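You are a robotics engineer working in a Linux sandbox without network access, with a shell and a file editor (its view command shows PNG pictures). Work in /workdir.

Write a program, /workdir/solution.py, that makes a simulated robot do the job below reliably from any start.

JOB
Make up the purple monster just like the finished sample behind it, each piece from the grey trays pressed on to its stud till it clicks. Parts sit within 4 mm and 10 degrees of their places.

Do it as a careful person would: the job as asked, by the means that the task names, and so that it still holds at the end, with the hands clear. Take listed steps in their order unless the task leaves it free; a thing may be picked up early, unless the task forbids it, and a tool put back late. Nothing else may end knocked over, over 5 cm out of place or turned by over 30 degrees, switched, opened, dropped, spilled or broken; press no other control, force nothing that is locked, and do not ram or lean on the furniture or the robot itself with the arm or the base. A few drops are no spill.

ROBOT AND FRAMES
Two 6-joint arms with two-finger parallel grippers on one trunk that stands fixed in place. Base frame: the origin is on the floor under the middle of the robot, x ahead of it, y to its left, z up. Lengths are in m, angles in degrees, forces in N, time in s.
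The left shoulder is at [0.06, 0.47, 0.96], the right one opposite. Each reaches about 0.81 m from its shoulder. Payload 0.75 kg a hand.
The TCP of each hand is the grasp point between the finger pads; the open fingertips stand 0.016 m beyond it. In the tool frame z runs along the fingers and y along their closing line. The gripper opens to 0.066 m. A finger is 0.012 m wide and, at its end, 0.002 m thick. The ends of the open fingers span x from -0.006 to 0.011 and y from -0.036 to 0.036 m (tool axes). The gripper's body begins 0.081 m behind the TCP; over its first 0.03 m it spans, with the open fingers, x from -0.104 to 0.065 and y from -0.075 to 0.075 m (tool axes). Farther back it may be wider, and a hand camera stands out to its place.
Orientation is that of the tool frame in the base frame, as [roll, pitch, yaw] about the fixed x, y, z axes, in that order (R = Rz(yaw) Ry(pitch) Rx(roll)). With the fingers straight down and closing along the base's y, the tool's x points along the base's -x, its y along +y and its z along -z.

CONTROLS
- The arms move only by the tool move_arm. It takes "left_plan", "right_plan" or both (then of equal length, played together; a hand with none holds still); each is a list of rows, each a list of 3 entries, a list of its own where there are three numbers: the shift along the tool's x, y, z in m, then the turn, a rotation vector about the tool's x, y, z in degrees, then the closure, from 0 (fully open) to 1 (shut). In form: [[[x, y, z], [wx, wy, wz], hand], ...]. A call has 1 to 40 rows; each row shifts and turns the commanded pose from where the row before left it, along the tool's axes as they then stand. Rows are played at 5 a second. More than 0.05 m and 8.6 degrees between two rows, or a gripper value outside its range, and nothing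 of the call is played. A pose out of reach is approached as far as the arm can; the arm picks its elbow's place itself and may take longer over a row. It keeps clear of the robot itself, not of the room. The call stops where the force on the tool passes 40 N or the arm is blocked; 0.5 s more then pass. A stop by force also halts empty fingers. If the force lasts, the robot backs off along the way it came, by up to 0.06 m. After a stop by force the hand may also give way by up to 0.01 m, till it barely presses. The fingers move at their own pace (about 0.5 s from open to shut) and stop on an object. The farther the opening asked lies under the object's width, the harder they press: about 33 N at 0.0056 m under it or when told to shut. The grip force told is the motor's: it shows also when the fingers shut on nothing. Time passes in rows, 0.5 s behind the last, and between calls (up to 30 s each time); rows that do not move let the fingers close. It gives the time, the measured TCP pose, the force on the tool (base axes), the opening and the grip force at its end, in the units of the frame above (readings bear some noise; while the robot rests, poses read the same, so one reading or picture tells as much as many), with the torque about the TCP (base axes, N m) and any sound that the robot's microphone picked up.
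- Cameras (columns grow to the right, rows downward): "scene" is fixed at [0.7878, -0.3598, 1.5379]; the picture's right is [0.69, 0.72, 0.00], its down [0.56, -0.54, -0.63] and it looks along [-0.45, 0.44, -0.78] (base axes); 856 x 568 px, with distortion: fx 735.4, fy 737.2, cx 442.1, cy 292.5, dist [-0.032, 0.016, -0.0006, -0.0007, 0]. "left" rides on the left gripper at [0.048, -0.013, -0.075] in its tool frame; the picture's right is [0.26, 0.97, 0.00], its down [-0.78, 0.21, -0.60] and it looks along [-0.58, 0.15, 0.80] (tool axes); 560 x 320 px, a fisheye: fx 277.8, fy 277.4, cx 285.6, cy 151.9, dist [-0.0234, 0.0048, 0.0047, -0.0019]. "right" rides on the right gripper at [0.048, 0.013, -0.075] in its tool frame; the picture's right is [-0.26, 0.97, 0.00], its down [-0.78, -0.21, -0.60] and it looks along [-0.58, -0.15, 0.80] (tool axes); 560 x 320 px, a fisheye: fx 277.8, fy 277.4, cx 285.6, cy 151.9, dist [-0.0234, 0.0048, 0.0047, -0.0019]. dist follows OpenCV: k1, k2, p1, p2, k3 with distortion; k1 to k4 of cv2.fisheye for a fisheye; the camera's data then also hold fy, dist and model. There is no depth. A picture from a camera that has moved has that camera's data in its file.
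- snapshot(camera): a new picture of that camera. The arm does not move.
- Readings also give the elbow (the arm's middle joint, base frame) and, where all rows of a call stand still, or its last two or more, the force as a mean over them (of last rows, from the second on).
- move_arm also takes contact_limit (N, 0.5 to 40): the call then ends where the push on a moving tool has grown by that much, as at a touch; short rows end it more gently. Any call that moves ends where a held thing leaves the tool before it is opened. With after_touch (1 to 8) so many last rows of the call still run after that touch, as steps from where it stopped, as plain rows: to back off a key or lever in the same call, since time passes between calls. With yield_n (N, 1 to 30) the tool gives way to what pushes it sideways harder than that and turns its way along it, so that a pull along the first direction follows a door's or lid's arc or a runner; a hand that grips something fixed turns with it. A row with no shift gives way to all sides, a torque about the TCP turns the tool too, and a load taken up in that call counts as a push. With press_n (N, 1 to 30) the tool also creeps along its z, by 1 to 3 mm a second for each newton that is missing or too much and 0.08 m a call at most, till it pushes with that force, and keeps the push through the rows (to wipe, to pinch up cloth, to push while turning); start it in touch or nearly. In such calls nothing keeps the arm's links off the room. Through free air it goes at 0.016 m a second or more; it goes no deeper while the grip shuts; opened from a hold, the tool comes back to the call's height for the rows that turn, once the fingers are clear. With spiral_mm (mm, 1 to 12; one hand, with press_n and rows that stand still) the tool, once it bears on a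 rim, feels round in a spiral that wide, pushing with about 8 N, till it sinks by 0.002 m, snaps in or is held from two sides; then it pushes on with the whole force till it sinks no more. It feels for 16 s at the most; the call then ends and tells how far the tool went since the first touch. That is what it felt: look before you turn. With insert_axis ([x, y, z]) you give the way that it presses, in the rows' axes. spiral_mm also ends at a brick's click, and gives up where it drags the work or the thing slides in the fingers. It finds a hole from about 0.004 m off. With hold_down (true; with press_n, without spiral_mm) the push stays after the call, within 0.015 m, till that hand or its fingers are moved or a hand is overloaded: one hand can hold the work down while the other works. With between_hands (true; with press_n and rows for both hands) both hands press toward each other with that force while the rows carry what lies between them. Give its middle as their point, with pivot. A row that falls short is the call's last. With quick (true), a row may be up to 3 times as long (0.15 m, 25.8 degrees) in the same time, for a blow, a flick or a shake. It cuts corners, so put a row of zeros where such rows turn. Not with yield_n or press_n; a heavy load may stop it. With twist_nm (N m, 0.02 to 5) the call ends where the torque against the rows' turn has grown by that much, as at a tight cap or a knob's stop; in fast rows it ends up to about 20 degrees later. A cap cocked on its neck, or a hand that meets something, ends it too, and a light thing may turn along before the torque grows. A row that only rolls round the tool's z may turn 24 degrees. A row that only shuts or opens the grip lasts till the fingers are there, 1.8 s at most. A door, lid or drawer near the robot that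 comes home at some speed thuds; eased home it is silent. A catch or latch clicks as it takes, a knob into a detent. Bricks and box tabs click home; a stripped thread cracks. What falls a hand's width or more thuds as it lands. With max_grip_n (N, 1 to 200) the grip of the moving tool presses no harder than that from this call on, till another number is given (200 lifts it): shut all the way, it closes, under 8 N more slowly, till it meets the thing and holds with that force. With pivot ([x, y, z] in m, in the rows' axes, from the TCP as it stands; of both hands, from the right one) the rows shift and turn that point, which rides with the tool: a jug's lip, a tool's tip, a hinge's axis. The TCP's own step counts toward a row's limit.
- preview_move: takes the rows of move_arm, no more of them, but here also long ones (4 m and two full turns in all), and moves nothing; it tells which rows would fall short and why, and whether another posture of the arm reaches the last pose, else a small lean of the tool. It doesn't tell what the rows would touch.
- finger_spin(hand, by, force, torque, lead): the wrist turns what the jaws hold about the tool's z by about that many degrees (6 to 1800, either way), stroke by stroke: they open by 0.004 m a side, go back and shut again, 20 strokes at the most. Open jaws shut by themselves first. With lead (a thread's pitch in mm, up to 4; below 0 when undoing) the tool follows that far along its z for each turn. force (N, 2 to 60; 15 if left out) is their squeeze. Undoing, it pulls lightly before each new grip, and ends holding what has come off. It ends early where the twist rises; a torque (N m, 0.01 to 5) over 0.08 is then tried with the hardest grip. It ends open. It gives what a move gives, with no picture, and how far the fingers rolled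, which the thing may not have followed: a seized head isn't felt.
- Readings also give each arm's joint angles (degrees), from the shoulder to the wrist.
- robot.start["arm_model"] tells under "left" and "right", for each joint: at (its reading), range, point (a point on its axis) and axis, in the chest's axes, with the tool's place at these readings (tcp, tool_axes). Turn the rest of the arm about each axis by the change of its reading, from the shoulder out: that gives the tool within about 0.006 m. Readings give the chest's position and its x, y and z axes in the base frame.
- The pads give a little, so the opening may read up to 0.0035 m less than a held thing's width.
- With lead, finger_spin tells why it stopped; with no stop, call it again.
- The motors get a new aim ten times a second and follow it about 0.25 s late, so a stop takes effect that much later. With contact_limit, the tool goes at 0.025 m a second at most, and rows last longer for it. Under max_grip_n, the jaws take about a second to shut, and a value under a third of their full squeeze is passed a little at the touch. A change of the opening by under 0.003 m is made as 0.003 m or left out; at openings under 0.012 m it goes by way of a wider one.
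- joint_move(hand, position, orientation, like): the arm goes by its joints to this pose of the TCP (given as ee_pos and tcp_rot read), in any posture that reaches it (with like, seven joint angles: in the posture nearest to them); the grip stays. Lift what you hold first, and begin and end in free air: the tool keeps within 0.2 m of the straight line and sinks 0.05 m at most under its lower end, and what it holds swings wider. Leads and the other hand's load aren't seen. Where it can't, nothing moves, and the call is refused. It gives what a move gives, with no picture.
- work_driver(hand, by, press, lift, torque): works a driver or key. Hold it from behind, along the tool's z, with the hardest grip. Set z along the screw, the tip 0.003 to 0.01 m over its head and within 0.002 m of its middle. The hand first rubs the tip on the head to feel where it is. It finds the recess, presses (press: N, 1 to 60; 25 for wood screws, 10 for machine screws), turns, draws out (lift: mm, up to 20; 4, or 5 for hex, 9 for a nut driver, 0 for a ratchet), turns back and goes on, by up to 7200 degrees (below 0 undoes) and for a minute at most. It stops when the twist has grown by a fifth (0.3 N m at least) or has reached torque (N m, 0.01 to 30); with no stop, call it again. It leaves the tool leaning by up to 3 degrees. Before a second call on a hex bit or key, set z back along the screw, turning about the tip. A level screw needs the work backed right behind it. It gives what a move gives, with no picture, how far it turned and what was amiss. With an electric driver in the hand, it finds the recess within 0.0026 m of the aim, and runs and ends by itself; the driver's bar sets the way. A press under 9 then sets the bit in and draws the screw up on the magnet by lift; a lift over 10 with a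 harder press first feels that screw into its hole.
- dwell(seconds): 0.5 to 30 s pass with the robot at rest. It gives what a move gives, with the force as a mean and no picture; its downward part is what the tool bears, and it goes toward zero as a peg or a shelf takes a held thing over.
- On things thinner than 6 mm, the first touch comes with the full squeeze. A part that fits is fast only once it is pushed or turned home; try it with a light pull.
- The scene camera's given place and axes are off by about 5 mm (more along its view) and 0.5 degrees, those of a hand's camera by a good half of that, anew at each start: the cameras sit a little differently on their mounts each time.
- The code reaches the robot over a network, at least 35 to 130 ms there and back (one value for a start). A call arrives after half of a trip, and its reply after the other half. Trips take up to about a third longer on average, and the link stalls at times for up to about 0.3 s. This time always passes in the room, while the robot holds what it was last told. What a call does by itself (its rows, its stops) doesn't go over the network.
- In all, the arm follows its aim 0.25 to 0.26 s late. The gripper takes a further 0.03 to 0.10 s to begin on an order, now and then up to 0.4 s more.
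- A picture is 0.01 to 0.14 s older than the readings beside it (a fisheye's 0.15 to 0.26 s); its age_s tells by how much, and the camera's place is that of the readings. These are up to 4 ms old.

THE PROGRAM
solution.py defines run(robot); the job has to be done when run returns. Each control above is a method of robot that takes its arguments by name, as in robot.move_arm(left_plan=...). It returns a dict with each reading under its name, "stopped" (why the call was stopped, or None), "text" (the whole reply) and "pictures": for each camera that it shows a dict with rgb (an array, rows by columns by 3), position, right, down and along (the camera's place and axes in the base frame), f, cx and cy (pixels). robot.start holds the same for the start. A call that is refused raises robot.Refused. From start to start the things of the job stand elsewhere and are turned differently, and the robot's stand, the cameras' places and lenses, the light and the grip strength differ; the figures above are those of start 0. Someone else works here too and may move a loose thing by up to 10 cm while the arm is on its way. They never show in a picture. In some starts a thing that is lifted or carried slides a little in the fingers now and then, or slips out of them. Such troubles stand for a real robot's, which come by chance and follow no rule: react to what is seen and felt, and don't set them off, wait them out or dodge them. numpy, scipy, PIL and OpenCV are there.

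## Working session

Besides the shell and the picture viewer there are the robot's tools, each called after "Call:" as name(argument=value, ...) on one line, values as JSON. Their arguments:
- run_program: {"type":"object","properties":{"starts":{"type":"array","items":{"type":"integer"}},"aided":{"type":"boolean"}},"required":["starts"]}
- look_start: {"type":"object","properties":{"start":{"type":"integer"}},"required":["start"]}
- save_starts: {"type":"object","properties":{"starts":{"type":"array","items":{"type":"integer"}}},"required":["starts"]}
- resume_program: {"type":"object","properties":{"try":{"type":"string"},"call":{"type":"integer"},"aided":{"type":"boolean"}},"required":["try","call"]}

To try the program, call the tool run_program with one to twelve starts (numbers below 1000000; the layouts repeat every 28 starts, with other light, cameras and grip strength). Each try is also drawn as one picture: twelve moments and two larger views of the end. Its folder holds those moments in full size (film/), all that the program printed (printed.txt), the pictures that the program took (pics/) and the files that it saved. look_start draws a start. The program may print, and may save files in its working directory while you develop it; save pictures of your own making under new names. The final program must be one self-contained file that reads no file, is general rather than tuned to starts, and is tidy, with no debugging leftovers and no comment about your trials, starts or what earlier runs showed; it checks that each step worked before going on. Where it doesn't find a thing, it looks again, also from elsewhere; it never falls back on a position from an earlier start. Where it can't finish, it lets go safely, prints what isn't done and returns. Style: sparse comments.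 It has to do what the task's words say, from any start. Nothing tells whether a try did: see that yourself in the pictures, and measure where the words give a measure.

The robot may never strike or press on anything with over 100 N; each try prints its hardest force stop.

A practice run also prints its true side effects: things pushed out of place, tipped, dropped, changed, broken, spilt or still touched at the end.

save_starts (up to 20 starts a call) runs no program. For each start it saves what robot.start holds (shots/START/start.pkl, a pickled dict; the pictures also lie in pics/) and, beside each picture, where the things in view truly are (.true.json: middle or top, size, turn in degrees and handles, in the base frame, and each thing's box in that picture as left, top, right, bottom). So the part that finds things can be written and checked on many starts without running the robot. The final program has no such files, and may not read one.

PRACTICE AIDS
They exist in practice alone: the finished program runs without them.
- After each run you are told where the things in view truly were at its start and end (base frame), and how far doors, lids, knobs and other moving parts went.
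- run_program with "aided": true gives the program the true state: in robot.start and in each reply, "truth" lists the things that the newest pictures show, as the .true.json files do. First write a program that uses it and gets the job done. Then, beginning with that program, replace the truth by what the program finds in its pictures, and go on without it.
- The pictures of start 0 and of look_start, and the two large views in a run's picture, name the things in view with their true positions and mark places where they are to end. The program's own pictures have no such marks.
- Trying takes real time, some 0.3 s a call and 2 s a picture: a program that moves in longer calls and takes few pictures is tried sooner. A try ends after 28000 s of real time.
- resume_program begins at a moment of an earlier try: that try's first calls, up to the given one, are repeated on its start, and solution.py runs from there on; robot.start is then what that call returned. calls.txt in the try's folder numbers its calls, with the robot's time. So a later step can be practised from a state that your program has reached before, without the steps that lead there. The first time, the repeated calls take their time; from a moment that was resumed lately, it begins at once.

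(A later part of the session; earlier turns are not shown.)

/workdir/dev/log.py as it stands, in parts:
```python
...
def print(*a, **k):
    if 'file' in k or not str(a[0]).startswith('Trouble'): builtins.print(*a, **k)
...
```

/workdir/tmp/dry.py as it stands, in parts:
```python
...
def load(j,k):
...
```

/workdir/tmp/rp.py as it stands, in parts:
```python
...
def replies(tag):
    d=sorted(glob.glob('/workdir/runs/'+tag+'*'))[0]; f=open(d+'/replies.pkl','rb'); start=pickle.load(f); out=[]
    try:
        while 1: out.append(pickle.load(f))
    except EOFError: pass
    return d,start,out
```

```bash
cd /workdir && cat src/h_plan.py
```

```text
# ---------------------------------------------------------------- planning

NO_WAY = np.inf, None
TILTS = np.array([0, 10, 20, -15, 30, 37, -30, 45, 52, -45]) * DEG
TIP_CORNER = FINGERTIP[1]
PIN_OPENING = 0.025


def backed(T, distance):
    """The pose drawn back between straight up and along the fingers."""
    return shifted(T, distance * unit(EZ - T[:3, 2]))


def before_stud(T, axis):
    return backed(shifted(T, 0.02 * axis), 0.05 - 0.025 * abs(axis[2]))


def pins_behind(stud):
    """The pins of the face that lie well behind a stud of the body's side, near its axis."""
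    _, aside, along = apply(inverse(stud), FACE_PINS).T
    return FACE_PINS[(np.abs(aside) < 0.03) & (along < -0.045)]


def over(value, limit, scale):
    return (max(value - limit, 0) / scale) ** 2


def strain(q):
    _, _, elbow, forearm, pitch, roll = np.degrees(q)
    return over(45, elbow, 18) + over(abs(forearm), 0, 90) + over(25, pitch, 15) + (roll / 170) ** 4


def slant(T):
    return over(np.arccos(np.clip(-T[2, 2], -1, 1)), 0, 25 * DEG) * (2 if T[2, 0] > 0 else 1)


def crowding(gap, wanted=8 * MM):
    return over(wanted, gap, 3 * MM) if gap > -2 * MM else np.inf


def cheapest(costs, points, count):
    """The indices of the cheapest points that do not lie close together."""
    costs, chosen = np.array(costs), []
    while len(chosen) < count and np.isfinite(costs).any():
        chosen.append(costs.argmin())
        costs[norm(points - points[chosen[-1]]) < 0.022] = np.inf
    return chosen


class Room:
    """What one arm has to keep clear of, with its fingers open so far and its load."""

    def __init__(self, arm, width, *balls, load=None):
        self.arm, self.balls, self.load = arm, np.concatenate(balls), load
        fingers = [(solid, offset, 0 if solid.colours else 4 * MM) for solid, offset in hand_parts(width)]
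        self.parts = fingers + [(solid, np.zeros(3), 5 * MM) for solid in HOUSING]

    def clearance(self, q):
        T, links = self.arm.posture(q)
        balls = moved(inverse(T), self.balls)
        gaps = [gap_between(links, self.balls[self.balls[:, 2] + self.balls[:, 3] > links[:, 2].min() - 0.09])]
        for solid, offset, margin in self.parts:
            gaps.append((solid.outside(balls[:, :3] - offset) - balls[:, 3]).min(initial=1.0) - margin)
            gaps.append(apply(T, solid.points + offset)[:, 2].min() - TABLE_Z + 6 * MM - 3 * margin)
        if self.load is not None:
            gaps.append(gap_between(self.load, balls))
        return min(gaps)

    def cost(self, poses, wanted=8 * MM):
        worst = 0
        for T in poses:
            q = self.arm.solve(T)
            if q is None:
                return np.inf
            worst = max(worst, strain(q) + crowding(self.clearance(q), wanted))
        return worst

    def choose(self, options, bound=np.inf, wanted=8 * MM):
        """The cheapest of options (cost so far, poses that the hand passes, what to return)."""
        best = bound, None
        for cost, poses, label in sorted(options, key=first_item):
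            if cost + 0.03 >= best[0]:
                break
            cost += self.cost(poses, wanted)
            if cost < best[0]:
                best = cost, label
        return NO_WAY if best[1] is None else best


class Planner(World):
    """Chooses views, grasps, places and ways."""

    def way_to(self, arm, goal, width):
        """Readings along a free way to a pose."""
        load = moved(arm.load.T, arm.load.balls) if arm.load else None
        room = Room(arm, width, self.obstacles(), arm.other.balls(arm.other.q, arm.other.width), load=load)
        start, end = arm.world, arm.reach(goal)
        wanted = min(0.015, room.clearance(arm.q), room.clearance(end)) - 1 * MM
        best = min(wanted, 0) - 3 * MM, None
        for pull, height in product((0, 0.05, 0.12, 0.2), (0, 0.09, 0.13, 0.19, 0.28)):
            vias = [shifted(T, EZ * max(TABLE_Z + height - T[2, 3], 0) - pull * level(heading(T[:3, 3] - arm.shoulder)))
                    for T in (start, goal)]
            stops = [arm.q] + [arm.solve(T, 5 * DEG) for T in vias] + [end]
            if any(q is None for q in stops):
                continue
            path = []
            for a, b in zip(stops, stops[1:]):
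                count = int(np.max(np.abs(b - a) / DEG / [2.5, 3, 4, 6, 6, 7]) + 0.9)
                path += list(np.linspace(a, b, count + 1)[1:]) + [b]
            gap = 1.0
            for q in path:
                gap = min(gap, room.clearance(q))
                if gap <= best[0]:
                    break
            else:
                best = gap, path
            if best[0] >= wanted:
                break
        if best[1] is None:
            raise Trouble(f'no free way for the {arm.side} arm')
        return best[1]

    def viewpoint(self, arm, point, distance, askew, incline):
        lens = arm.camera.T[:3, 3]
        line = unit(np.array([-0.25 if arm.load else -0.35, -6 * lens[1], 0.93]))
        options = []
        for tilt, spin in product(range(0, 61, 10), range(-150, 151, 15)):
            R = lean(heading(point - arm.shoulder) + spin * DEG, tilt * DEG)
            T = pose(R, point - R @ (lens + distance * line))
            options.append((((tilt - incline) / 30) ** 2 + ((spin - askew) / 25) ** 2, [T], T))
        return Room(arm, FULL_WIDTH, self.obstacles()).choose(options, wanted=0.025)[1]

    def grasps(self, arm, piece, T, *ignored, makeshift=False):
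        """For each way in which the piece at T can sit in the hand: cost, direction and tilt of the best grasp."""
        room = Room(arm, piece.width + 12 * MM, self.obstacles(piece, *ignored))
        if abs(T[2, 2]) < 0.97:
            groups = heading(T[:3, 2]) + np.array([[0], [np.pi]])
        elif piece.cross is None:
            groups = [heading(T[:3, 3] - arm.shoulder) + wrap(np.arange(18) * 20 * DEG)]
        else:
            groups = heading(T[:3, 3] - arm.shoulder) + wrap(np.arange(-3, 21).reshape(4, 6).T * 15 * DEG)
        found = []
        for tilt, directions, knack in product(TILTS, groups, piece.makeshifts() if makeshift else [(0, 0)]):
            poses = [piece.grasp(T, direction, tilt, *knack) for direction in directions]
            cost, direction = room.choose([(slant(G) + 0.1 * abs(d - directions[0]), (G, backed(G, 0.06)), d)
                                           for d, G in zip(directions, poses)])
            if direction is not None:
                found.append((cost + abs(knack[0]), direction, tilt, *knack))
        return sorted(found)

    def placing(self, arm, piece, held, rest=None, bound=np.inf):
        """The best pose of the hand to bring a held piece on to its stud, or to rest at a pose."""
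        if rest is None:
            target, balls = self.body.world @ piece.stud, [moved(self.body.world, self.body.core)]
            balls += [self.obstacles(self.body, piece)] + [moved(p.world, p.balls) for p in self.pieces if p.fixed]
            if abs(held[1, 2]) > 0.2 or (not piece.on_top and (arm is self.right or held[0, 2] > 0)):
                return NO_WAY
        else:
            target, balls = rest, [self.obstacles(piece)]
        axis, options = target[:3, 2], []
        first = aligned(lean(heading(target[:3, 3] - arm.shoulder), 0), held[:3, 2], axis)
        if abs(axis[2]) < 0.9:
            first = turn(axis * swing(axis, first[:, 2], -EZ)) @ first
        crossed = rest is None and piece.cross is not None
        if crossed:
            first = turn(axis * piece.twist(first @ held[:3, :3], target)) @ first
        for k, spin in enumerate(wrap(np.arange(24) * 15 * DEG)):
            R = turn(axis * spin) @ first
            T = pose(R, target[:3, 3] - R @ held[:3, 3])
            if R[2, 2] < -0.5 and abs(R[2, 1]) < 0.3:
                cost = slant(T) + 0.1 * abs(spin) + 15 * (crossed and k % 6 > 0)
                options.append((cost, (T, before_stud(T, axis * (rest is None))), T))
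        cost, T = Room(arm, piece.width + 8 * MM, *balls).choose(options, bound)
        if T is not None and rest is None and not piece.on_top and slant(T) > 0.1:
            cost += 2 * slant(T) + over(self.holding(piece, self.body.world, (T, before_stud(T, axis)))[0], 4, 2)
        return (cost, T) if cost < bound else NO_WAY

    def carry(self, arm, piece, T, grasps, rest=None, bound=np.inf):
        """The cheapest of these grasps for taking the piece from T to its stud, or to rest."""
        best = bound, None
        for cost, *grasp in grasps:
            if cost < best[0]:
                cost += self.placing(arm, piece, inverse(piece.grasp(T, *grasp)) @ T, rest, best[0] - cost)[0]
                best = min(best, (cost, grasp), key=first_item)
        return NO_WAY if best[1] is None else best

    def free_spots(self, arm, piece):
        """A few free places for a piece that both this arm and the left one reach, with their costs."""
        X = corners(range(150, 700, 15), range(-450, 750, 15), [1000 * TRAY_Z])
        X = X[self.field.outside(X) < -0.03]
        X[:, 2] = self.ground(X)
        balls = self.obstacles(piece)
        gaps = (cdist(X + 0.01 * EZ, balls[:, :3]) - balls[:, 3]).min(1) - piece.anchor[2]
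        costs = np.array([over(0.035, gap, 0.012) + 1.5 * (x[2] < TRAY_Z) + 2 * norm(x - piece.middle)
                          + sum(over(norm((x - a.shoulder)[:2]), 0.53, 0.06) for a in (arm, self.left))
                          for x, gap in zip(X, gaps)])
        costs += 30 * sum(norm(X - used) < 0.025 for used in piece.stopovers)
        return [(costs[k] / 3, X[k]) for k in cheapest(np.where(gaps > 0.012, costs, np.inf), X, 4)]

    def rests(self, arm, piece):
        """Poses to set a piece down in, with their costs: as it goes on, else turned half way there, else anyhow."""
        lying = [(0 if not piece.on_top else 12, R) for R in piece.tilted(90, 8)]
        postures = [(0, np.eye(3))] + lying if piece.on_top else lying
        if piece is arm.load:
            postures += [(60, R @ DOWN @ piece.T[:3, :3]) for R in headings(4)]
        return sorted(((cost + more, piece.resting(R, X)) for cost, X in self.free_spots(arm, piece)
                       for more, R in postures), key=first_item)

    def stopover(self, arm, piece, bring, bound=np.inf):
        """The best rest from which the left hand goes on; bring(rest, bound) gives a cost and a way to get there."""
        best = bound, None
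        for cost, rest in self.rests(arm, piece):
            more, way = bring(rest, best[0] - cost)
            if way is not None:
                grasps = self.grasps(self.left, piece, rest)
                if grasps:
                    fetch = grasps[0][0]
                else:
                    fetch = 40 + min([40] + [grasp[0] for grasp in self.grasps(self.left, piece, rest, self.body)])
                cost += more + min(self.carry(self.left, piece, rest, grasps)[0], fetch + 15 * (1 + (arm is self.left)))
                best = min(best, (cost, way), key=first_item)
        return NO_WAY if best[1] is None else best

    def route(self, piece, makeshift=False):
        """Which hand takes the piece and how, and whether it can put it straight on."""
        T = piece.world
        grasps = {arm: self.grasps(arm, piece, T, makeshift=makeshift) for arm in self.arms}
        routes = [(*self.carry(arm, piece, T, grasps[arm]), arm, True) for arm in self.arms]
        for arm in self.arms:
            bound = min(route[0] for route in routes) - 2.5
            if bound > 0 and grasps[arm]:
                cost, grasp = self.stopover(arm, piece, partial(self.carry, arm, piece, T, grasps[arm]), bound)
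                routes.append((cost + 2.5, grasp, arm, False))
        _, grasp, arm, direct = min(routes, key=first_item)
        if grasp is not None:
            return arm, grasp, direct
        if makeshift:
            raise Trouble(f'no hand can take the {piece.name}')
        self.unfence(piece, 0.07)
        return self.route(piece, True)

    def holding(self, piece, W, left_poses, bound=np.inf):
        """How the right hand best holds the body at W by a pin while the left pushes a piece on: cost and pose."""
        arm, options = self.right, []
        balls = [self.left.balls(q, piece.width + 8 * MM) for q in map(self.left.solve, left_poses) if q is not None]
        for pin in pins_behind(piece.stud):
            X, aside = apply(W, pin + 2.6 * MM * EZ), apply(inverse(piece.stud), pin)[1]
            overhang = over(self.field.outside(X), 0, 0.008)
            for tilt, spin in product((30, 38, 45, 52, 58), (0, -20, 20)):
                R = lean(heading(X - arm.shoulder) + spin * DEG, tilt * DEG)
                T = pose(R, X - R @ TIP_CORNER)
                if overhang < 5 and norm(apply(T, -0.2 * EZ) - arm.shoulder) < 0.6:
                    cost = overhang + (aside / 0.03) ** 2 + over(tilt, 30, 20) + (spin / 50) ** 2
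                    options.append((cost, (T, backed(T, 0.04)), T))
        balls = np.concatenate(balls + [self.obstacles(self.body), self.outline(W, self.body.core)])
        balls = balls[(balls[:, :3] - W[:3, 3]) @ unit(W[:3, 3] - arm.shoulder) < 0.1]
        return Room(arm, PIN_OPENING, balls).choose(options, bound)

    def outline(self, W, balls):
        """These spheres of the body and those of the pieces on it, were it to lie at W."""
        return moved(W, np.concatenate([balls] + [moved(p.stud, p.balls) for p in self.pieces if p.fixed]))

    def hindrance(self, piece):
        """A function that tells how much the body at a pose would be in the way of picking a piece up."""
        def cost(W):
            balls = self.outline(W, self.body.balls)
            return min([more + crowding(Room(arm, piece.width + 12 * MM, balls).clearance(q)) - least
                        for more, arm, q in ways] + [20 if ways else 0])

        arms = [] if not piece.known else [self.left] if piece.stopovers else self.arms
        ways = [(more, arm, arm.solve(piece.grasp(piece.world, *grasp))) for arm in arms
                for more, *grasp in self.grasps(arm, piece, piece.world, self.body)[:4]]
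        least = min(map(first_item, ways), default=0)
        return cost

    def station_cost(self, pieces, hindrances, W, bound=np.inf):
        """How well two hands can fetch these pieces and put them on with the body at W."""
        room = Room(self.left, pieces[0].width + 8 * MM, self.obstacles(self.body), self.outline(W, self.body.core))
        worst, fetching = 0, max(hindrance(W) for hindrance in hindrances)
        bound -= fetching
        for piece in pieces:
            S = W @ piece.stud
            T = piece.grasp(S, heading(S[:3, 2]), 0)
            poses = T, before_stud(T, S[:3, 2])
            cost = room.cost(poses)
            if max(cost, worst) < bound:
                cost += self.holding(piece, W, poses, bound - cost)[0]
            worst = max(worst, cost)
        return worst + fetching

    def station(self, pieces):
        """Where the body should lie for these pieces of one side; None if it lies well enough."""
        def rough_cost(W):
            side = abs(wrap(heading(W[:3, :3] @ axis) - 90 * DEG))
            stretch = norm((apply(W, holds) - self.right.shoulder)[:, :2]).max()
            return (crowding(gap_between(moved(W, balls), standing), 0.01) + over(side, 15 * DEG, 30 * DEG)
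                    + over(self.field.outside(W[:3, 3]), -0.055, 0.01)
                    + over(stretch, 0.65, 0.06) + over(stretch, 0.745, 0.01))

        now, axis, standing = self.body.world, pieces[0].stud[:3, 2], self.obstacles(self.body)
        holds = [min(pins_behind(piece.stud), key=axis.dot) for piece in pieces]
        coming = [moved(p.stud @ pose(p=gap * EZ), p.balls) for p in pieces for gap in (0, 0.012)]
        balls = self.outline(pose(), np.concatenate([self.body.balls] + coming))
        places = corners(range(200, 650, 10), range(-200, 600, 10), [1000 * TABLE_Z])
        places = places[(self.field.outside(places) < -0.03) & np.all([t.beyond(places) > 0.06 for t in self.trays], 0)]
        options = []
        for facing in range(30, 151, 15):
            poses = [pose(turn(EZ * (facing * DEG - heading(axis))), X) for X in places]
            costs = [rough_cost(W) + 3 * norm(W[:3, 3] - now[:3, 3]) for W in poses]
            options += [(costs[k], poses[k]) for k in cheapest(costs, places, 5)]
        work = partial(self.station_cost, pieces, [self.hindrance(piece) for piece in pieces])
        best = rough_cost(now) - 2.5 + (work(now) if rough_cost(now) < 32 else np.inf), None
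        for cost, W in sorted(options, key=first_item):
            if cost + 1 < best[0] and np.any(np.greater(apart(W, now), (8 * MM, 6 * DEG))):
                farther = shifted(W, 5 * MM * level(heading(W[:3, 3] - self.right.shoulder)))
                best = min(best, (cost + work(farther, best[0] - cost), W), key=first_item)
        if best[0] < np.inf:
            return best[1]
        if len(pieces) == 1:
            raise Trouble('there is no room to work on the body')
        return self.station(pieces[:1])

    def berth(self, piece):
        """Where the body should lie to free a piece that it hems in; None if it lies well enough."""
        def cost(W):
            return (hindrance(W) + min(crowding(gap_between(moved(W, balls), standing)), 20)
                    + over(self.field.outside(W[:3, 3]), -0.055, 0.015) + 40 * norm(W[:3, 3] - now[:3, 3]))

        now, hindrance = self.body.world, self.hindrance(piece)
        if hindrance(now) < 15:
            return None
        balls, standing = self.outline(pose(), self.body.balls), self.obstacles(self.body)
        best = min((shifted(now, far * R[:, 0]) for far in (0.02, 0.035, 0.05) for R in headings(16)), key=cost)
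        return best if cost(best) + 8 < cost(now) else None

    def track(self, goal):
        """Poses of the body along the freest way to a goal: it slides to a place, turns there and slides on."""
        def line(a, b):
            return list(np.linspace(a, b, int(np.max(np.abs(b - a) / [0.01, 0.01, 5 * DEG])) + 2)[1:])

        def cost(path):
            gaps = [gap_between(moved(W, balls), standing) for W in path]
            return sum(0.03 + 0.1 * over(6 * MM, gap, 2.5 * MM) + over(-2 * MM, gap, 1 * MM) for gap in gaps)

        now, standing, balls = self.body.world, self.obstacles(self.body), self.outline(pose(), self.body.balls)
        first = heading(now[:3, 0])
        spin = wrap(heading(goal[:3, 0]) - first)
        X = goal[:3, 3] + corners(range(-60, 61, 10), range(-100, 101, 10), [20])
        X = X[self.field.outside(X) < -0.035]
        roomy = X[np.argsort(norm(X - goal[:3, 3]) / 8 - (cdist(X, standing[:, :3]) - standing[:, 3]).min(1))[:3]]
        paths = []
        for last in (first + spin, first + spin - np.sign(spin) * 2 * np.pi):
            a, b = np.r_[now[:2, 3], first], np.r_[goal[:2, 3], last]
            for via in [now[:2, 3], goal[:2, 3], *roomy[:, :2]]:
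                c, d = np.r_[via, first], np.r_[via, last]
                paths += [line(a, c) + line(c, d) + line(d, b), line(a, c) + line(c, b)]
        return min(([pose(turn(EZ * yaw), [x, y, TABLE_Z]) for x, y, yaw in path] for path in paths), key=cost)

    def handle(self, path, pin):
        """How the left hand best takes the body by a pin, in the body's frame, and how far it gets along a path."""
        arm, now = self.left, self.body.world
        room, best = Room(arm, PIN_OPENING, self.obstacles(self.body)), (np.inf, None, 0)
        on_body = Room(arm, PIN_OPENING, self.obstacles(self.body), self.outline(now, np.zeros((0, 4))))
        for tilt, direction in product((0, 12, 24), np.arange(18) * 20):
            held = pinch(pin + EZ * 5 * MM, pin[2] + 1.5 * MM, direction * DEG, tilt * DEG)
            cost, done = on_body.cost([now @ held, backed(now @ held, 0.035)]), 0
            q = arm.solve(now @ held)
            for k in [*range(0, len(path) - 1, 3), len(path) - 1] if cost + tilt / 12 < best[0] else []:
                more, before, q = room.cost([path[k] @ held]), q, arm.solve(path[k] @ held)
                if more > 12 or np.abs(q - before).max() > 1:
                    break
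                cost, done = max(cost, more), k + 1
            cost += tilt / 12 + (8 + 20 * (1 - done / len(path))) * (done < len(path))
            if done and cost < best[0]:
                best = cost, held, done
        if best[1] is None:
            raise Trouble('the body cannot be taken hold of')
        return best[1:]
```

```bash
cd /workdir && d=$(ls -d runs/034_start42*) && ls $d $d/pics | head -40; sed -n 34,84p $d/calls.txt | cut -c1-260; cat dev/dbg.py | head -80
```

```text
runs/034_start42:
calls.txt
film
film.png
log.txt
pics
printed.txt
replies.pkl
solution.py
state0026.pkl
state0041.pkl
state0056.pkl
state0069.pkl
state0083.pkl
state0108.pkl
state0156.pkl
state0208.pkl
state0247.pkl
state0300.pkl
state0325.pkl
state0337.pkl
state0405.pkl
state0459.pkl
state0507.pkl
state0563.pkl
state0590.pkl
state0621.pkl
state0647.pkl
state0667.pkl
state0691.pkl
state0711.pkl
state0746.pkl
v002.jpg
v003.jpg
v004.jpg
v005.jpg
v006.jpg
v007.jpg
v008.jpg
v009.jpg
34 87.8 s move_arm
35 90.3 s move_arm
36 92.7 s move_arm
37 94.0 s move_arm
38 95.4 s move_arm
39 96.4 s move_arm
40 98.3 s move_arm
41 99.3 s move_arm
42 103.1 s move_arm
43 103.2 s snapshot
44 112.1 s move_arm
45 112.2 s snapshot
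46 114.0 s move_arm
47 114.0 s snapshot
48 115.8 s move_arm
49 118.2 s move_arm
50 120.6 s move_arm
51 123.0 s move_arm
52 124.3 s move_arm
53 125.7 s move_arm
54 126.7 s move_arm
55 128.6 s move_arm
56 129.6 s move_arm
57 135.0 s move_arm
58 135.1 s snapshot
59 143.9 s move_arm
60 144.0 s snapshot
61 145.8 s move_arm
62 145.9 s snapshot
63 147.8 s move_arm
64 150.2 s move_arm
65 151.6 s move_arm
66 153.0 s move_arm
67 153.9 s move_arm
68 155.9 s move_arm
69 156.9 s move_arm
70 162.9 s move_arm
71 163.0 s snapshot
72 171.1 s move_arm
73 171.2 s snapshot
74 172.8 s move_arm
75 172.8 s snapshot
76 174.7 s move_arm
77 177.0 s move_arm
78 178.4 s move_arm
79 184.0 s move_arm
80 185.4 s move_arm
81 186.8 s move_arm
82 187.7 s move_arm
83 188.7 s move_arm
84 195.3 s move_arm


# ---- development helpers
import pickle, time, sys, os, traceback
np.set_printoptions(precision=2, suppress=True, linewidth=200)
def draw(sight, name=None, scale=1.5):
    v = sight.view
    im = cv2.resize((v.rgb[:, :, ::-1] * 255).astype(np.uint8), None, fx=scale, fy=scale)
    sight.places()
    pt = lambda u: tuple(((u + .5) * scale - .5).round().astype(int).tolist())
    for k, (f, s, _) in enumerate(sight.parts):
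        if s.colours:
            for u in sight.in_sight(k)[1]: cv2.circle(im, pt(u), 0, (0, 0, 255), -1)
    for f in getattr(sight, 'found', []):
        for u in f[3]: cv2.circle(im, pt(u), 0, (0, 255, 0), -1)
    im = im[::-1, ::-1].copy() if v.fisheye else im
    if name: cv2.imwrite(name, im, [cv2.IMWRITE_JPEG_QUALITY, 88])
    return im
```

```bash
cd /workdir && cat src/d_arm.py
```

```text
# ---------------------------------------------------------------- arms

JOINTS = [0, 1, 3, 4, 5, 6]
FULL_WIDTH = 0.066
STIFFNESS = np.array([2.3, 4.5, 4.5, 1.2, 2, 1.2]) / DEG
USABLE = np.array([(-150, 150), (-95, 66), (21, 165), (-125, 125), (6, 120), (-168, 168)]).T * DEG


class Trouble(Exception):
    """A step did not work; the job returns to a safe state and tries again."""


class Chain:
    """An arm's nominal kinematics."""

    def __init__(self, start, side):
        model = start['arm_model'][side]
        chest = np.array([0, 0, start['chest position'][2]])
        self.zero = np.radians(model['at'])[JOINTS]
        self.points = np.array(model['point'])[JOINTS] + chest
        self.axes = unit(np.array(model['axis'])[JOINTS])
        self.tool = pose(Rotation.from_matrix(np.array(model['tool_axes']).T).as_matrix(), model['tcp'] + chest)

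    def forward(self, q):
        """The tool's pose, and each joint's axis and a point on it."""
        R, p, axes, points = np.eye(3), np.zeros(3), [], []
        for axis, point, angle in zip(self.axes, self.points, q - self.zero):
            axes.append(R @ axis)
            points.append(R @ point + p)
            R = R @ turn(axis * angle)
            p = points[-1] - R @ point
        return pose(R, p) @ self.tool, np.array(axes), np.array(points)

    def jacobian(self, q):
        T, axes, points = self.forward(q)
        return T, np.r_[axes.T, np.cross(axes, T[:3, 3] - points).T]

    def solve(self, goal):
        """The joint angles for a pose, with the elbow up and the wrist bent forward; None if it is out of reach."""
        a, p, G = self.axes, self.points, goal @ inverse(self.tool)
        upper, fore, wrist = p[2] - p[1], p[4] - p[2], apply(G, p[4])
        bend = (norm(wrist - p[1]) ** 2 - upper @ upper - fore @ fore) / (2 * norm(upper) * norm(fore))
        if abs(bend) >= 1:
            return None
        waist = swing(a[0], p[4] - p[0], wrist - p[0])
        elbow = np.arccos(bend) - swing(a[2], upper, fore)
        shoulder = swing(a[1], upper + turn(a[2] * elbow) @ fore, (wrist - p[1]) @ turn(a[0] * waist))
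        R = (turn(a[0] * waist) @ turn(a[1] * shoulder) @ turn(a[2] * elbow)).T @ G[:3, :3]
        pitch = np.arccos(np.clip(a[3] @ R @ a[5], -1, 1)) - swing(a[4], a[3], a[5])
        forearm = swing(a[3], turn(a[4] * pitch) @ a[5], R @ a[5])
        roll = swing(a[5], a[4], R @ a[4] @ turn(a[3] * forearm) @ turn(a[4] * pitch))
        return wrap(self.zero + [waist, shoulder, elbow, forearm, pitch, roll])

    def read(self, T, rough):
        """The joint angles that best agree with a pose and with rough angles."""
        weight = np.r_[[600] * 3, [1e4] * 3, [600] * 6]
        F, J = self.jacobian(rough)
        error = np.r_[turn_of(T[:3, :3] @ F[:3, :3].T), T[:3, 3] - F[:3, 3], np.zeros(6)]
        return rough + np.linalg.lstsq(np.r_[J, np.eye(6)] * weight[:, None], error * weight, rcond=None)[0]

    def weight(self, q):
        """The torque of gravity on each joint."""
        T, axes, points = self.forward(q)
        centres = np.array([(points[1] + points[2]) / 2, (points[2] + points[4]) / 2, apply(T, [-0.01, 0, -0.12])])
        borne = np.array([[0.8], [0.75], [0.8]]) * (np.arange(6) < [[2], [3], [6]])
        moment = borne.T @ centres - borne.sum(0)[:, None] * points
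        return 9.81 * (axes[:, 1] * moment[:, 0] - axes[:, 0] * moment[:, 1])


def hand_parts(width):
    return [(solid, EY * side * width / 2) for side in (-1, 1) for solid in FINGERS[side]]


class Arm:
    """An arm as a frame of the belief, at its true TCP, with the means to move it."""

    def __init__(self, robot, belief, side):
        self.robot, self.belief, self.side = robot, belief, side
        self.chain = Chain(robot.start, side)
        self.shoulder = self.chain.points[1]
        self.base = Frame(belief, pose(p=self.shoulder), spread(0.6, 5))
        self.bend = Numbers(belief, np.r_[np.zeros(6), .0, .05, .07, .3, 1, 0, np.zeros(6)] * DEG,
                            np.r_[1.5, 1.5, 1.5, 3.5, 3, 3, 0, .1, .15, .7, 1, 1, 0, 0, .1, .3, .3, .3] * DEG)
        self.wobble = Frame(belief, pose(), spread(0.12, 0.4))
        self.q = np.radians(robot.start[side + '_joint angles'])[JOINTS]
        self.clicked = False
        self.take(robot.start)
        self.aim, self.command = self.q, self.chain.forward(self.q)[0]
        mount = inverse(self.command) @ told_pose(robot.start['pictures'][side])
        self.camera = Frame(belief, mount, spread(0.3, 2.5), self)
        self.in_step = self.parked = False
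        self.other = self.load = None
        self.closure = 0.0
        self.drag = np.zeros((2, 6))
        self.way = np.ones(6, int)

    def take(self, reply):
        self.time = reply['time_s']
        R = Rotation.from_euler('xyz', reply[self.side + '_tcp_rot'], degrees=True).as_matrix()
        rough = np.radians(reply[self.side + '_joint angles'])[JOINTS]
        q = self.chain.read(pose(R, reply[self.side + '_ee_pos']), rough)
        share = np.exp(-np.abs(q - self.q).sum() / (60 * DEG))
        self.wobble.T = between(pose(), self.wobble.T, share)
        self.wobble.loosen(spread(0.12, 0.4) * np.sqrt(1 - share ** 2), share)
        self.q = q
        self.width, self.force = reply[self.side + '_grip_width'], norm(reply[self.side + '_contact_force'])
        self.clicked |= 'snap' in str(reply.get('heard', ''))

    def bending(self, q):
        load = self.chain.weight(q)
        return np.hstack([np.eye(6), np.diag(load), np.diag(np.tanh(load / 0.1))])

    def posture(self, q):
        """The tool's true pose at these readings, and spheres along the arm's two long links."""
        T, _, points = self.chain.forward(q + self.bending(q) @ self.bend.values)
        B = self.base.T @ pose(p=-self.shoulder)
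        links = np.r_[np.linspace(points[1], points[2], 7), np.linspace(points[2], points[4], 8)]
        return B @ T @ self.wobble.T, spheres(apply(B, links), 0.05)

    @property
    def world(self):
        return self.posture(self.q)[0]

    def linear(self):
        G = self.bending(self.q)
        T, axes, points = self.chain.forward(self.q + G @ self.bend.values)
        B = self.base.T @ pose(p=-self.shoulder)
        T = B @ T @ self.wobble.T
        J = np.zeros((6, len(self.belief.P)))
        J[:, self.base.index] = adjoint(self.base.T)
        J[:, self.bend.index] = adjoint(B) @ np.r_[axes.T, np.cross(points, axes).T] @ G
        J[:, self.wobble.index] = adjoint(T)
        return T, J

    def solve(self, T, slack=0.0):
        """The readings at which the tool truly has the pose T, or None if the arm can't hold it well."""
        q = bent = self.chain.solve(shifted(inverse(self.base.T) @ T @ inverse(self.wobble.T), self.shoulder))
        if bent is not None:
            for _ in range(3):
                q = bent - self.bending(q) @ self.bend.values
            if np.all((q > USABLE[0] - slack) & (q < USABLE[1] + slack)):
                return q
        return None

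    def reach(self, T):
        q = self.solve(T, 5 * DEG)
        if q is None:
            raise Trouble(f'the {self.side} arm does not reach')
        return q

    def balls(self, q, width):
        T, links = self.posture(q)
        parts = hand_parts(width) + [(solid, np.zeros(3)) for solid in HOUSING]
        return np.concatenate([links] + [moved(T @ pose(p=offset), solid.balls) for solid, offset in parts])

    def lead(self, q, way):
        """How far ahead of q the motors must be aimed for each joint to get there moving this way (-1 to 1)."""
        droop = -self.chain.weight(q) * np.array([0, .19, .17, .2, .2, .2]) * DEG
        return droop + self.drag.mean(0) + way * (self.friction(q) + (self.drag[1] - self.drag[0]) / 2)

    def friction(self, q):
        return (np.r_[.18, [.15] * 5] + np.array([0, .1, .08, 0, 0, 0]) * np.abs(self.chain.weight(q))) * DEG

    def play(self, aims, opening=None, still=0):
        """Sends the motors through these joint angles."""
        if opening is not None:
            self.closure = float(np.clip(1 - opening / FULL_WIDTH, 0, 1))
        rows = []
        for q in aims:
            for T in stepped(self.command, self.chain.forward(q)[0], 0.04, 8 * DEG):
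                step = inverse(self.command) @ T
                shift, spin = step[:3, 3].round(4), np.degrees(turn_of(step)).round(1)
                rows.append([shift.tolist(), spin.tolist(), self.closure])
                self.command = self.command @ pose(turn(spin * DEG), shift)
            self.aim, self.parked = q, False
        rows += [[[0, 0, 0], [0, 0, 0], self.closure]] * still
        for k in range(0, len(rows), 40):
            reply = self.robot.move_arm(**{self.side + '_plan': rows[k:k + 40]})
            self.take(reply)
            self.other.take(reply)
            fault = reply['stopped'] or ('out of reach' in reply['text'] and 'out of reach')
            if fault:
                for arm in (self, self.other) if reply['stopped'] else (self,):
                    arm.aim, arm.command, arm.in_step = arm.q, arm.chain.forward(arm.q)[0], False
                raise Trouble(f'the {self.side} arm stopped: {fault}')

    def jump(self, q):
        """Goes a short way by the joints, in free air; the robot's aim is exactly known afterwards."""
        aim = q + self.lead(q, 0)
        T = self.chain.forward(aim)[0]
        with suppress(self.robot.Refused):
            self.take(self.robot.joint_move(hand=self.side, position=T[:3, 3].tolist(),
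                                            orientation=Rotation.from_matrix(T[:3, :3]).as_euler('xyz', True).tolist(),
                                            like=np.insert(np.degrees(aim), 2, 0).tolist()))
            self.aim, self.command, self.in_step = aim, T, True

    def follow(self, path, opening=None):
        """Moves through these readings."""
        steps = np.diff([self.q] + list(path), axis=0)
        ways = np.clip(steps / (0.1 * DEG), -1, 1)
        aims = [q + self.lead(q, way) for q, way in zip(path, ways)]
        self.play(aims + [path[-1] + self.lead(path[-1], 0.6 * ways[-1])], opening, still=2)

    def move(self, *goals, step=0.02, opening=None):
        """Moves along straight lines through true poses."""
        legs = zip((self.world,) + goals, goals)
        self.follow([self.reach(T) for A, B in legs for T in stepped(A, B, step, 6 * DEG)], opening)

    def ease(self):
        """Stops pressing on whatever the hand touches."""
        self.play(np.linspace(self.aim, self.q + self.lead(self.q, 0), 4)[1:], still=1)

    def rates(self, q, direction):
        """The joints' turn for each metre that the tool shifts along a direction."""
        J = self.chain.jacobian(q)[1] * np.r_[[0.2] * 3, [1] * 3][:, None]
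        return np.linalg.solve(J.T @ J + 1e-4 * np.eye(6), J[3:].T @ direction)

    def give(self, force, point):
        """How far the joints give way to a force at a point of the tool."""
        _, axes, points = self.chain.forward(self.q)
        return np.cross(axes, apply(self.world, point) - points) @ force / STIFFNESS

    def creep(self, aims):
        """Plays joint angles and then rocks the hand a little, which makes the robot take up small changes of aim."""
        rocked = aims[-1] - np.r_[np.zeros(5), self.way[5] * DEG]
        self.play(list(aims) + [rocked, aims[-1]] * 2)

    def arrive(self, T, direction, point=np.zeros(3), tolerance=0.6 * MM, tries=4):
        """Comes to T along a direction, every joint's play taken up; returns how far the point is off."""
        q = self.reach(T)
        self.way = np.where(self.rates(q, direction) < 0, -1, 1)
        for _ in range(tries):
            aim = q + self.lead(q, self.way)
            run_up = self.way * (2.4 * self.friction(q) + 0.25 * DEG)
            self.creep([aim - share * run_up for share in (1, 1, 0.66, 0.33, 0)])
            error = apply(self.world, point) - apply(T, point)
            if norm(error) < 8 * MM:
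                self.drag[(self.way + 1) // 2, range(6)] += 0.6 * np.clip(q - self.q, -0.5 * DEG, 0.5 * DEG)
                self.drag = np.clip(self.drag, -0.8 * DEG, 0.8 * DEG)
            if norm(np.cross(error, direction)) < tolerance and abs(error @ direction) < 1.2 * MM:
                break
        return norm(error)

    def look(self):
        return View(self.robot.snapshot(camera=self.side)['pictures'][self.side])
```

```bash
cd /workdir && python - <<'E'
import pickle
R=pickle.load(open('runs/034_start42/replies.pkl','rb'))
print(type(R),len(R))
for k in list(range(33,41))+list(range(49,55))+list(range(62,68))+list(range(75,83)):
    r=R[k]
    if isinstance(r,tuple): r=r[-1]
    print(k,r.get('time_s'),r.get('left_ee_pos'),r.get('left_grip_width'),r.get('left_grasp_force'),r.get('left_contact_force'),r.get('stopped'),r.get('heard'))
E
cat tmp/mm.py
```

```text
<class 'dict'> 24
import cv2,numpy as np,sys,glob
L=[]
for a in sys.argv[1:]:
    if '_' in a: run=a
    else: L.append((run,int(a)))
ims=[cv2.putText(cv2.imread('/workdir/runs/%s/v%03d.jpg'%x),'%s %d'%x,(5,20),0,.7,(255,255,0),2) for x in L]
if len(ims)%2: ims.append(ims[0]*0)
im=np.vstack([np.hstack(ims[i:i+2]) for i in range(0,len(ims),2)])
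cv2.imwrite('/workdir/tmp/z.png',cv2.resize(im,None,fx=.8,fy=.8,interpolation=cv2.INTER_AREA))Traceback (most recent call last):
  File "<stdin>", line 5, in <module>
KeyError: 33
```

```bash
cd /workdir && python - <<'E'
import pickle
R=pickle.load(open('runs/034_start42/replies.pkl','rb'))
print(list(R.keys()))
k=list(R.keys())[0]
print(type(R[k]))
E
cat dev/log.py | head -120; python tmp/mm.py 034_start42 12 13 16 19 22 20
```

```text
['stopped', 'text', 'time_s', 'left_ee_pos', 'left_tcp_rot', 'left_contact_force', 'left_ft_torque', 'left_grip_width', 'left_grasp_force', 'left_joint angles', 'left_elbow', 'right_ee_pos', 'right_tcp_rot', 'right_contact_force', 'right_ft_torque', 'right_grip_width', 'right_grasp_force', 'right_joint angles', 'right_elbow', 'chest position', 'chest axes', 'truth', 'pictures', 'arm_model']
<class 'NoneType'>
cv2.setNumThreads(1)
class Dev: n = 0; calls = 0; depth = 0; f = None; job = None; truth = {}; t0 = time.time(); draw = True; last = None
def log(*a):
    if Dev.f is None: Dev.f = open('log.txt', 'w')
    print('%4d' % Dev.calls, ' ' * Dev.depth + ' '.join(str(x) for x in a), file=Dev.f, flush=True)
def show(x):
    if isinstance(x, Thing): return x.name
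    if isinstance(x, Arm): return x.side
    if isinstance(x, np.ndarray) and x.shape == (4, 4):
        return '<%.0f %.0f %.0f h%.0f t%.0f>' % (*(x[:3, 3] / MM), heading(-x[:3, 0] if x[2, 2] < 0 else x[:3, 0]) / DEG, np.degrees(np.arccos(min(1, abs(x[2, 2])))))
    if isinstance(x, (list, tuple)): return '[' + ' '.join(show(y) for y in x[:4]) + ']'
    if isinstance(x, (float, np.floating)): return '%.3g' % x
    if isinstance(x, np.ndarray): return np.array2string(x, precision=3)
    return '' if callable(x) or isinstance(x, View) else str(x)
def trace(cls, name, after=None):
    f = getattr(cls, name)
    def g(self, *a, **k):
        log(name, *[show(x) for x in a]); Dev.depth += 1; t = time.process_time()
        try:
            r = f(self, *a, **k)
            if r is not None and not isinstance(r, View): log('->', show(r), '%.1fs' % (time.process_time() - t))
            if after: after(self, *a)
            return r
        except Trouble as e:
            if not getattr(e, 'told', 0): log('TROUBLE', e); e.told = 1
            raise
        except Exception as e:
            if not getattr(e, 'told', 0): log('Traceback', traceback.format_exc()); e.told = 1
            raise
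        finally: Dev.depth -= 1
    setattr(cls, name, g)
def inhand(j, arm, piece, *a): log('in hand', piece.T[:3, 3] / MM, piece.T[:3, 2], 'w', arm.width)
trace(Job, 'study', lambda j, p: log('studied', p.middle / MM, p.world[:3, 2]))
for n in 'survey find take_hold set_down present hold_down press_on push withdraw recover advance route station handle inspect'.split():
    if hasattr(Job, n): trace(Job, n)
trace(Job, 'pick', inhand)
Dev.sc = Dev.sh = None
_capture, _agreement, _edges = Sight.capture, Sight.agreement, View.edges
def capture(self, thing): r = Dev.sc[thing] = _capture(self, thing); Dev.last = self; return r
def agreement(self, thing): r = Dev.sh[thing] = _agreement(self, thing); return r
Sight.capture, Sight.agreement = capture, agreement
_settle = World.settle
def settle(self, arm, view, things):
    outer = Dev.sc, Dev.sh; sc, sh = Dev.sc, Dev.sh = {}, {}; r = _settle(self, arm, view, things); Dev.sc, Dev.sh = outer
    weak = ['%s %s %s' % (t.name, '-' if sc[t] is None else '%.2f' % sc[t], np.array(sh[t])) for t in sc if (sh[t] and min(sh[t]) < .5) or len(things) == 1]
    if weak: log('  weak:' if len(things) > 1 else '  found:', '; '.join(weak))
    lost = [t.name for t in sc if t.lost]
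    if lost: log('  LOST', lost)
    return r
World.settle = settle
_locate = Sight.locate
def locate(self, thing, centre, reach, penalty):
    r = _locate(self, thing, centre, reach, penalty)
    if reach < .04 and r[0] > .35: log('  locate', thing.name, '%.2f' % r[0], r[2] / MM, r[1][:, 2])
    return r
Sight.locate = locate
_look = World.look
def look(self, arm, *needed):
    T0, b0, t = arm.world, self.body.world, time.process_time(); p = arm.load if isinstance(arm.load, Piece) else None; h0 = p.T if p else None; Dev.n += 1; n = Dev.n; Dev.last = None
    try: return _look(self, arm, *needed)
    finally:
        d, e = inverse(T0) @ arm.world, inverse(b0) @ self.body.world
        txt = ' held %s %.1f misfit %s' % ((p.T - h0)[:3, 3] / MM, apart(p.T, h0)[1] / DEG, self.misfit(p) / MM) if p and p.parent is arm else ''
        log('look %d %s %s tool %.1f %.1f body %.1f %.1f%s %.1fs' % (n, arm.side, show(arm.world), norm(d[:3, 3]) / MM, norm(turn_of(d)) / DEG, norm(e[:2, 3]) / MM, turn_of(e)[2] / DEG, txt, time.process_time() - t))
        if Dev.last and Dev.draw: draw(Dev.last, 'v%03d.jpg' % n)
World.look = look
_take = Arm.take
def take(self, reply): self.reply = reply; _take(self, reply)
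Arm.take = take
_compare = Sight.compare
def compare(self, piece):
    s = _compare(self, piece); ax = np.array(piece.postures)[:, :, 2]; k = s.argmax(); log('  compare', ax[k], '%.0f by %.0f' % (s[k], s[k] - s[ax @ ax[k] < .8].max())); return s
Sight.compare = compare
_stitches = Sight.stitches
def stitches(self, b):
    r = _stitches(self, b); T = inverse(self.camera.world) @ b.world
    if b.parent is self.camera.parent:
        U = self.view.project(apply(T, square(2.1 * MM, 0.35 * MM).reshape(-1, 1, 3) + revolve([(12, x) for x in (2, 2.7, 3.4, 4.1)], 48))); w = np.fft.rfft(1 - sample(self.view.hsv[1], U).reshape(-1, 4, 48).mean(1)) / 48; w = w[np.abs(w[:, 4]).argmax()]
        log('  waves %.2f %.2f' % (unit(T[:3, 3]) @ T[:3, 2], sample(self.view.mask(*b.colours), U).mean()), (np.abs(w[1:6]) * 1000).round().astype(int), 'own %.0f' % (wrap(-np.angle(w[4])) / 4 / DEG))
    if norm(T[:3, 3]) < .26 and (r is not None or b.parent):
        a = None if r is None else heading(b.world[:3, :3] @ level(r)) - CROSS; f = lambda x: round(float(wrap(4 * x) / 4 / DEG))
        log('  cross', b.name, 'd%.0f' % (norm(T[:3, 3]) / MM), 'held' if isinstance(b.parent, Arm) else 'on' if b.fixed else 'loose', *([] if r is None else ['world', f(a), 'body', f(a - heading(Dev.job.body.world[:3, 0]))]))
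    return r
Sight.stitches = stitches
_arrive = Arm.arrive
def arrive(self, T, direction, point=np.zeros(3), **k):
    c = Dev.calls; r = _arrive(self, T, direction, point, **k); log('arrive', (apply(self.world, point) - apply(T, point)) / MM, Dev.calls - c); return r
Arm.arrive = arrive
_creep = Arm.creep
def creep(self, aims):
    _creep(self, aims)
    if sys._getframe(1).f_code.co_name == 'push' and self.load: log('pushed', Dev.job.misfit(self.load) / MM, 'F', np.array(self.reply[self.side + '_contact_force']), np.array(self.reply[self.other.side + '_contact_force']), self.reply.get('heard', ''))
    if sys._getframe(1).f_code.co_name == 'hold_down': log('held', (apply(self.world, TIP_CORNER)[2] - TABLE_Z - BODY_TOP) / MM, 'F', np.array(self.reply[self.side + '_contact_force']), 'w', self.width)
Arm.creep = creep
class Spy:
    def __init__(s, robot):
        s.robot, s.start, s.Refused = robot, robot.start, robot.Refused; s.f = open('replies.pkl', 'wb'); pickle.dump(robot.start, s.f)
    def __getattr__(s, name):
        def call(**k):
            r = getattr(s.robot, name)(**k); Dev.calls += 1; keep = dict(r)
            keep['pictures'] = {c: {a: b for a, b in p.items() if a != 'rgb'} for c, p in r.get('pictures', {}).items()}
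            pickle.dump((name, k, keep), s.f); s.f.flush()
            if name == 'joint_move': log('JUMP', k['hand'])
            if r.get('heard') and r['heard'] != 'snap': log('HEARD', r['heard'])
            if r.get('stopped'): log('STOPPED', r['stopped'])
            if name == 'snapshot' and k['camera'] == 'scene': Dev.scene = r
            return r
        return call
_init = Job.__init__
def init(self, robot): _init(self, robot); Dev.job = self
Job.__init__ = init
class Keep(pickle.Pickler):
    def persistent_id(s, o):
        if isinstance(o, Spy): return 'ROBOT'
        return s.names.get(id(o))
class Fetch(pickle.Unpickler):
    def persistent_load(s, n): return s.robot if n == 'ROBOT' else globals()[n]
def keep(job):
    if not isinstance(job.left.robot, Spy): return
    with open('state%04d.pkl' % Dev.calls, 'wb') as f:
```

```bash
cd /workdir && python - <<'E'
import pickle
f=open('runs/034_start42/replies.pkl','rb')
R=[]
try:
    while 1: R.append(pickle.load(f))
except EOFError: pass
for k in list(range(33,41))+list(range(49,55))+list(range(62,68))+list(range(75,83)):
    r=R[k][-1]
    print(k,r.get('time_s'),r.get('left_ee_pos'),r.get('left_grip_width'),r.get('left_grasp_force'),r.get('left_contact_force'),r.get('stopped'),r.get('heard'), r['left_joint angles'])
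E
```

```text
33 85.4 [0.5823, 0.2026, 0.8247] 0.0252 0.1 [-3.3, 1.9, 0.7] None None [29.4, 40.9, 0.0, 77.2, -10.8, 38.6, 32.7]
34 87.8 [0.5816, 0.2014, 0.8228] 0.0252 0.0 [-4.7, 1.7, 0.7] None None [29.6, 41.3, 0.0, 76.8, -11.0, 38.9, 33.5]
35 90.3 [0.5815, 0.2019, 0.8224] 0.0252 0.0 [-0.2, 0.8, 1.0] None None [29.5, 41.2, 0.0, 77.1, -10.9, 38.7, 33.5]
36 92.7 [0.5811, 0.201, 0.8223] 0.0252 0.0 [1.1, -2.1, 1.9] None None [29.6, 41.3, 0.0, 76.9, -10.7, 39.0, 33.1]
37 94.0 [0.58, 0.2003, 0.8217] 0.0 17.9 [-1.4, 0.9, 1.7] None None [29.6, 41.3, 0.0, 76.9, -10.1, 39.1, 32.6]
38 95.4 [0.58, 0.2003, 0.8215] 0.025 0.1 [-1.8, 0.2, 1.4] None None [29.6, 41.3, 0.0, 76.9, -10.1, 39.1, 32.6]
39 96.4 [0.58, 0.2004, 0.8213] 0.025 0.1 [-1.0, 0.7, 2.7] None None [29.6, 41.3, 0.0, 76.9, -10.1, 39.1, 32.6]
40 98.3 [0.5713, 0.1997, 0.8607] 0.025 0.0 [5.1, -2.4, -2.1] None None [30.0, 36.4, 0.0, 77.9, -9.3, 42.8, 31.9]
49 118.2 [0.579, 0.1952, 0.8118] 0.0256 0.0 [1.1, 0.0, 1.0] None None [34.3, 57.9, 0.0, 45.4, -19.8, 75.8, 94.0]
50 120.6 [0.579, 0.1955, 0.8126] 0.0256 0.1 [-8.7, 5.1, 1.9] None None [34.4, 58.0, 0.0, 45.0, -20.2, 76.3, 93.5]
51 123.0 [0.5797, 0.1944, 0.8133] 0.0256 0.1 [1.9, -0.6, 0.8] None None [34.5, 57.9, 0.0, 45.2, -20.2, 75.9, 94.2]
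52 124.3 [0.5793, 0.1934, 0.8139] 0.0 19.5 [3.2, -3.9, 3.2] None None [34.6, 57.8, 0.0, 45.2, -20.3, 75.9, 94.2]
53 125.7 [0.5796, 0.1938, 0.8139] 0.025 0.1 [-0.3, 0.5, 1.1] None None [34.6, 57.8, 0.0, 45.3, -20.3, 75.9, 94.4]
54 126.7 [0.5796, 0.1939, 0.8137] 0.025 0.0 [-1.0, 0.5, 0.5] None None [34.5, 57.8, 0.0, 45.3, -20.3, 75.9, 94.4]Traceback (most recent call last):
  File "<stdin>", line 9, in <module>
KeyError: 'left_joint angles'
```

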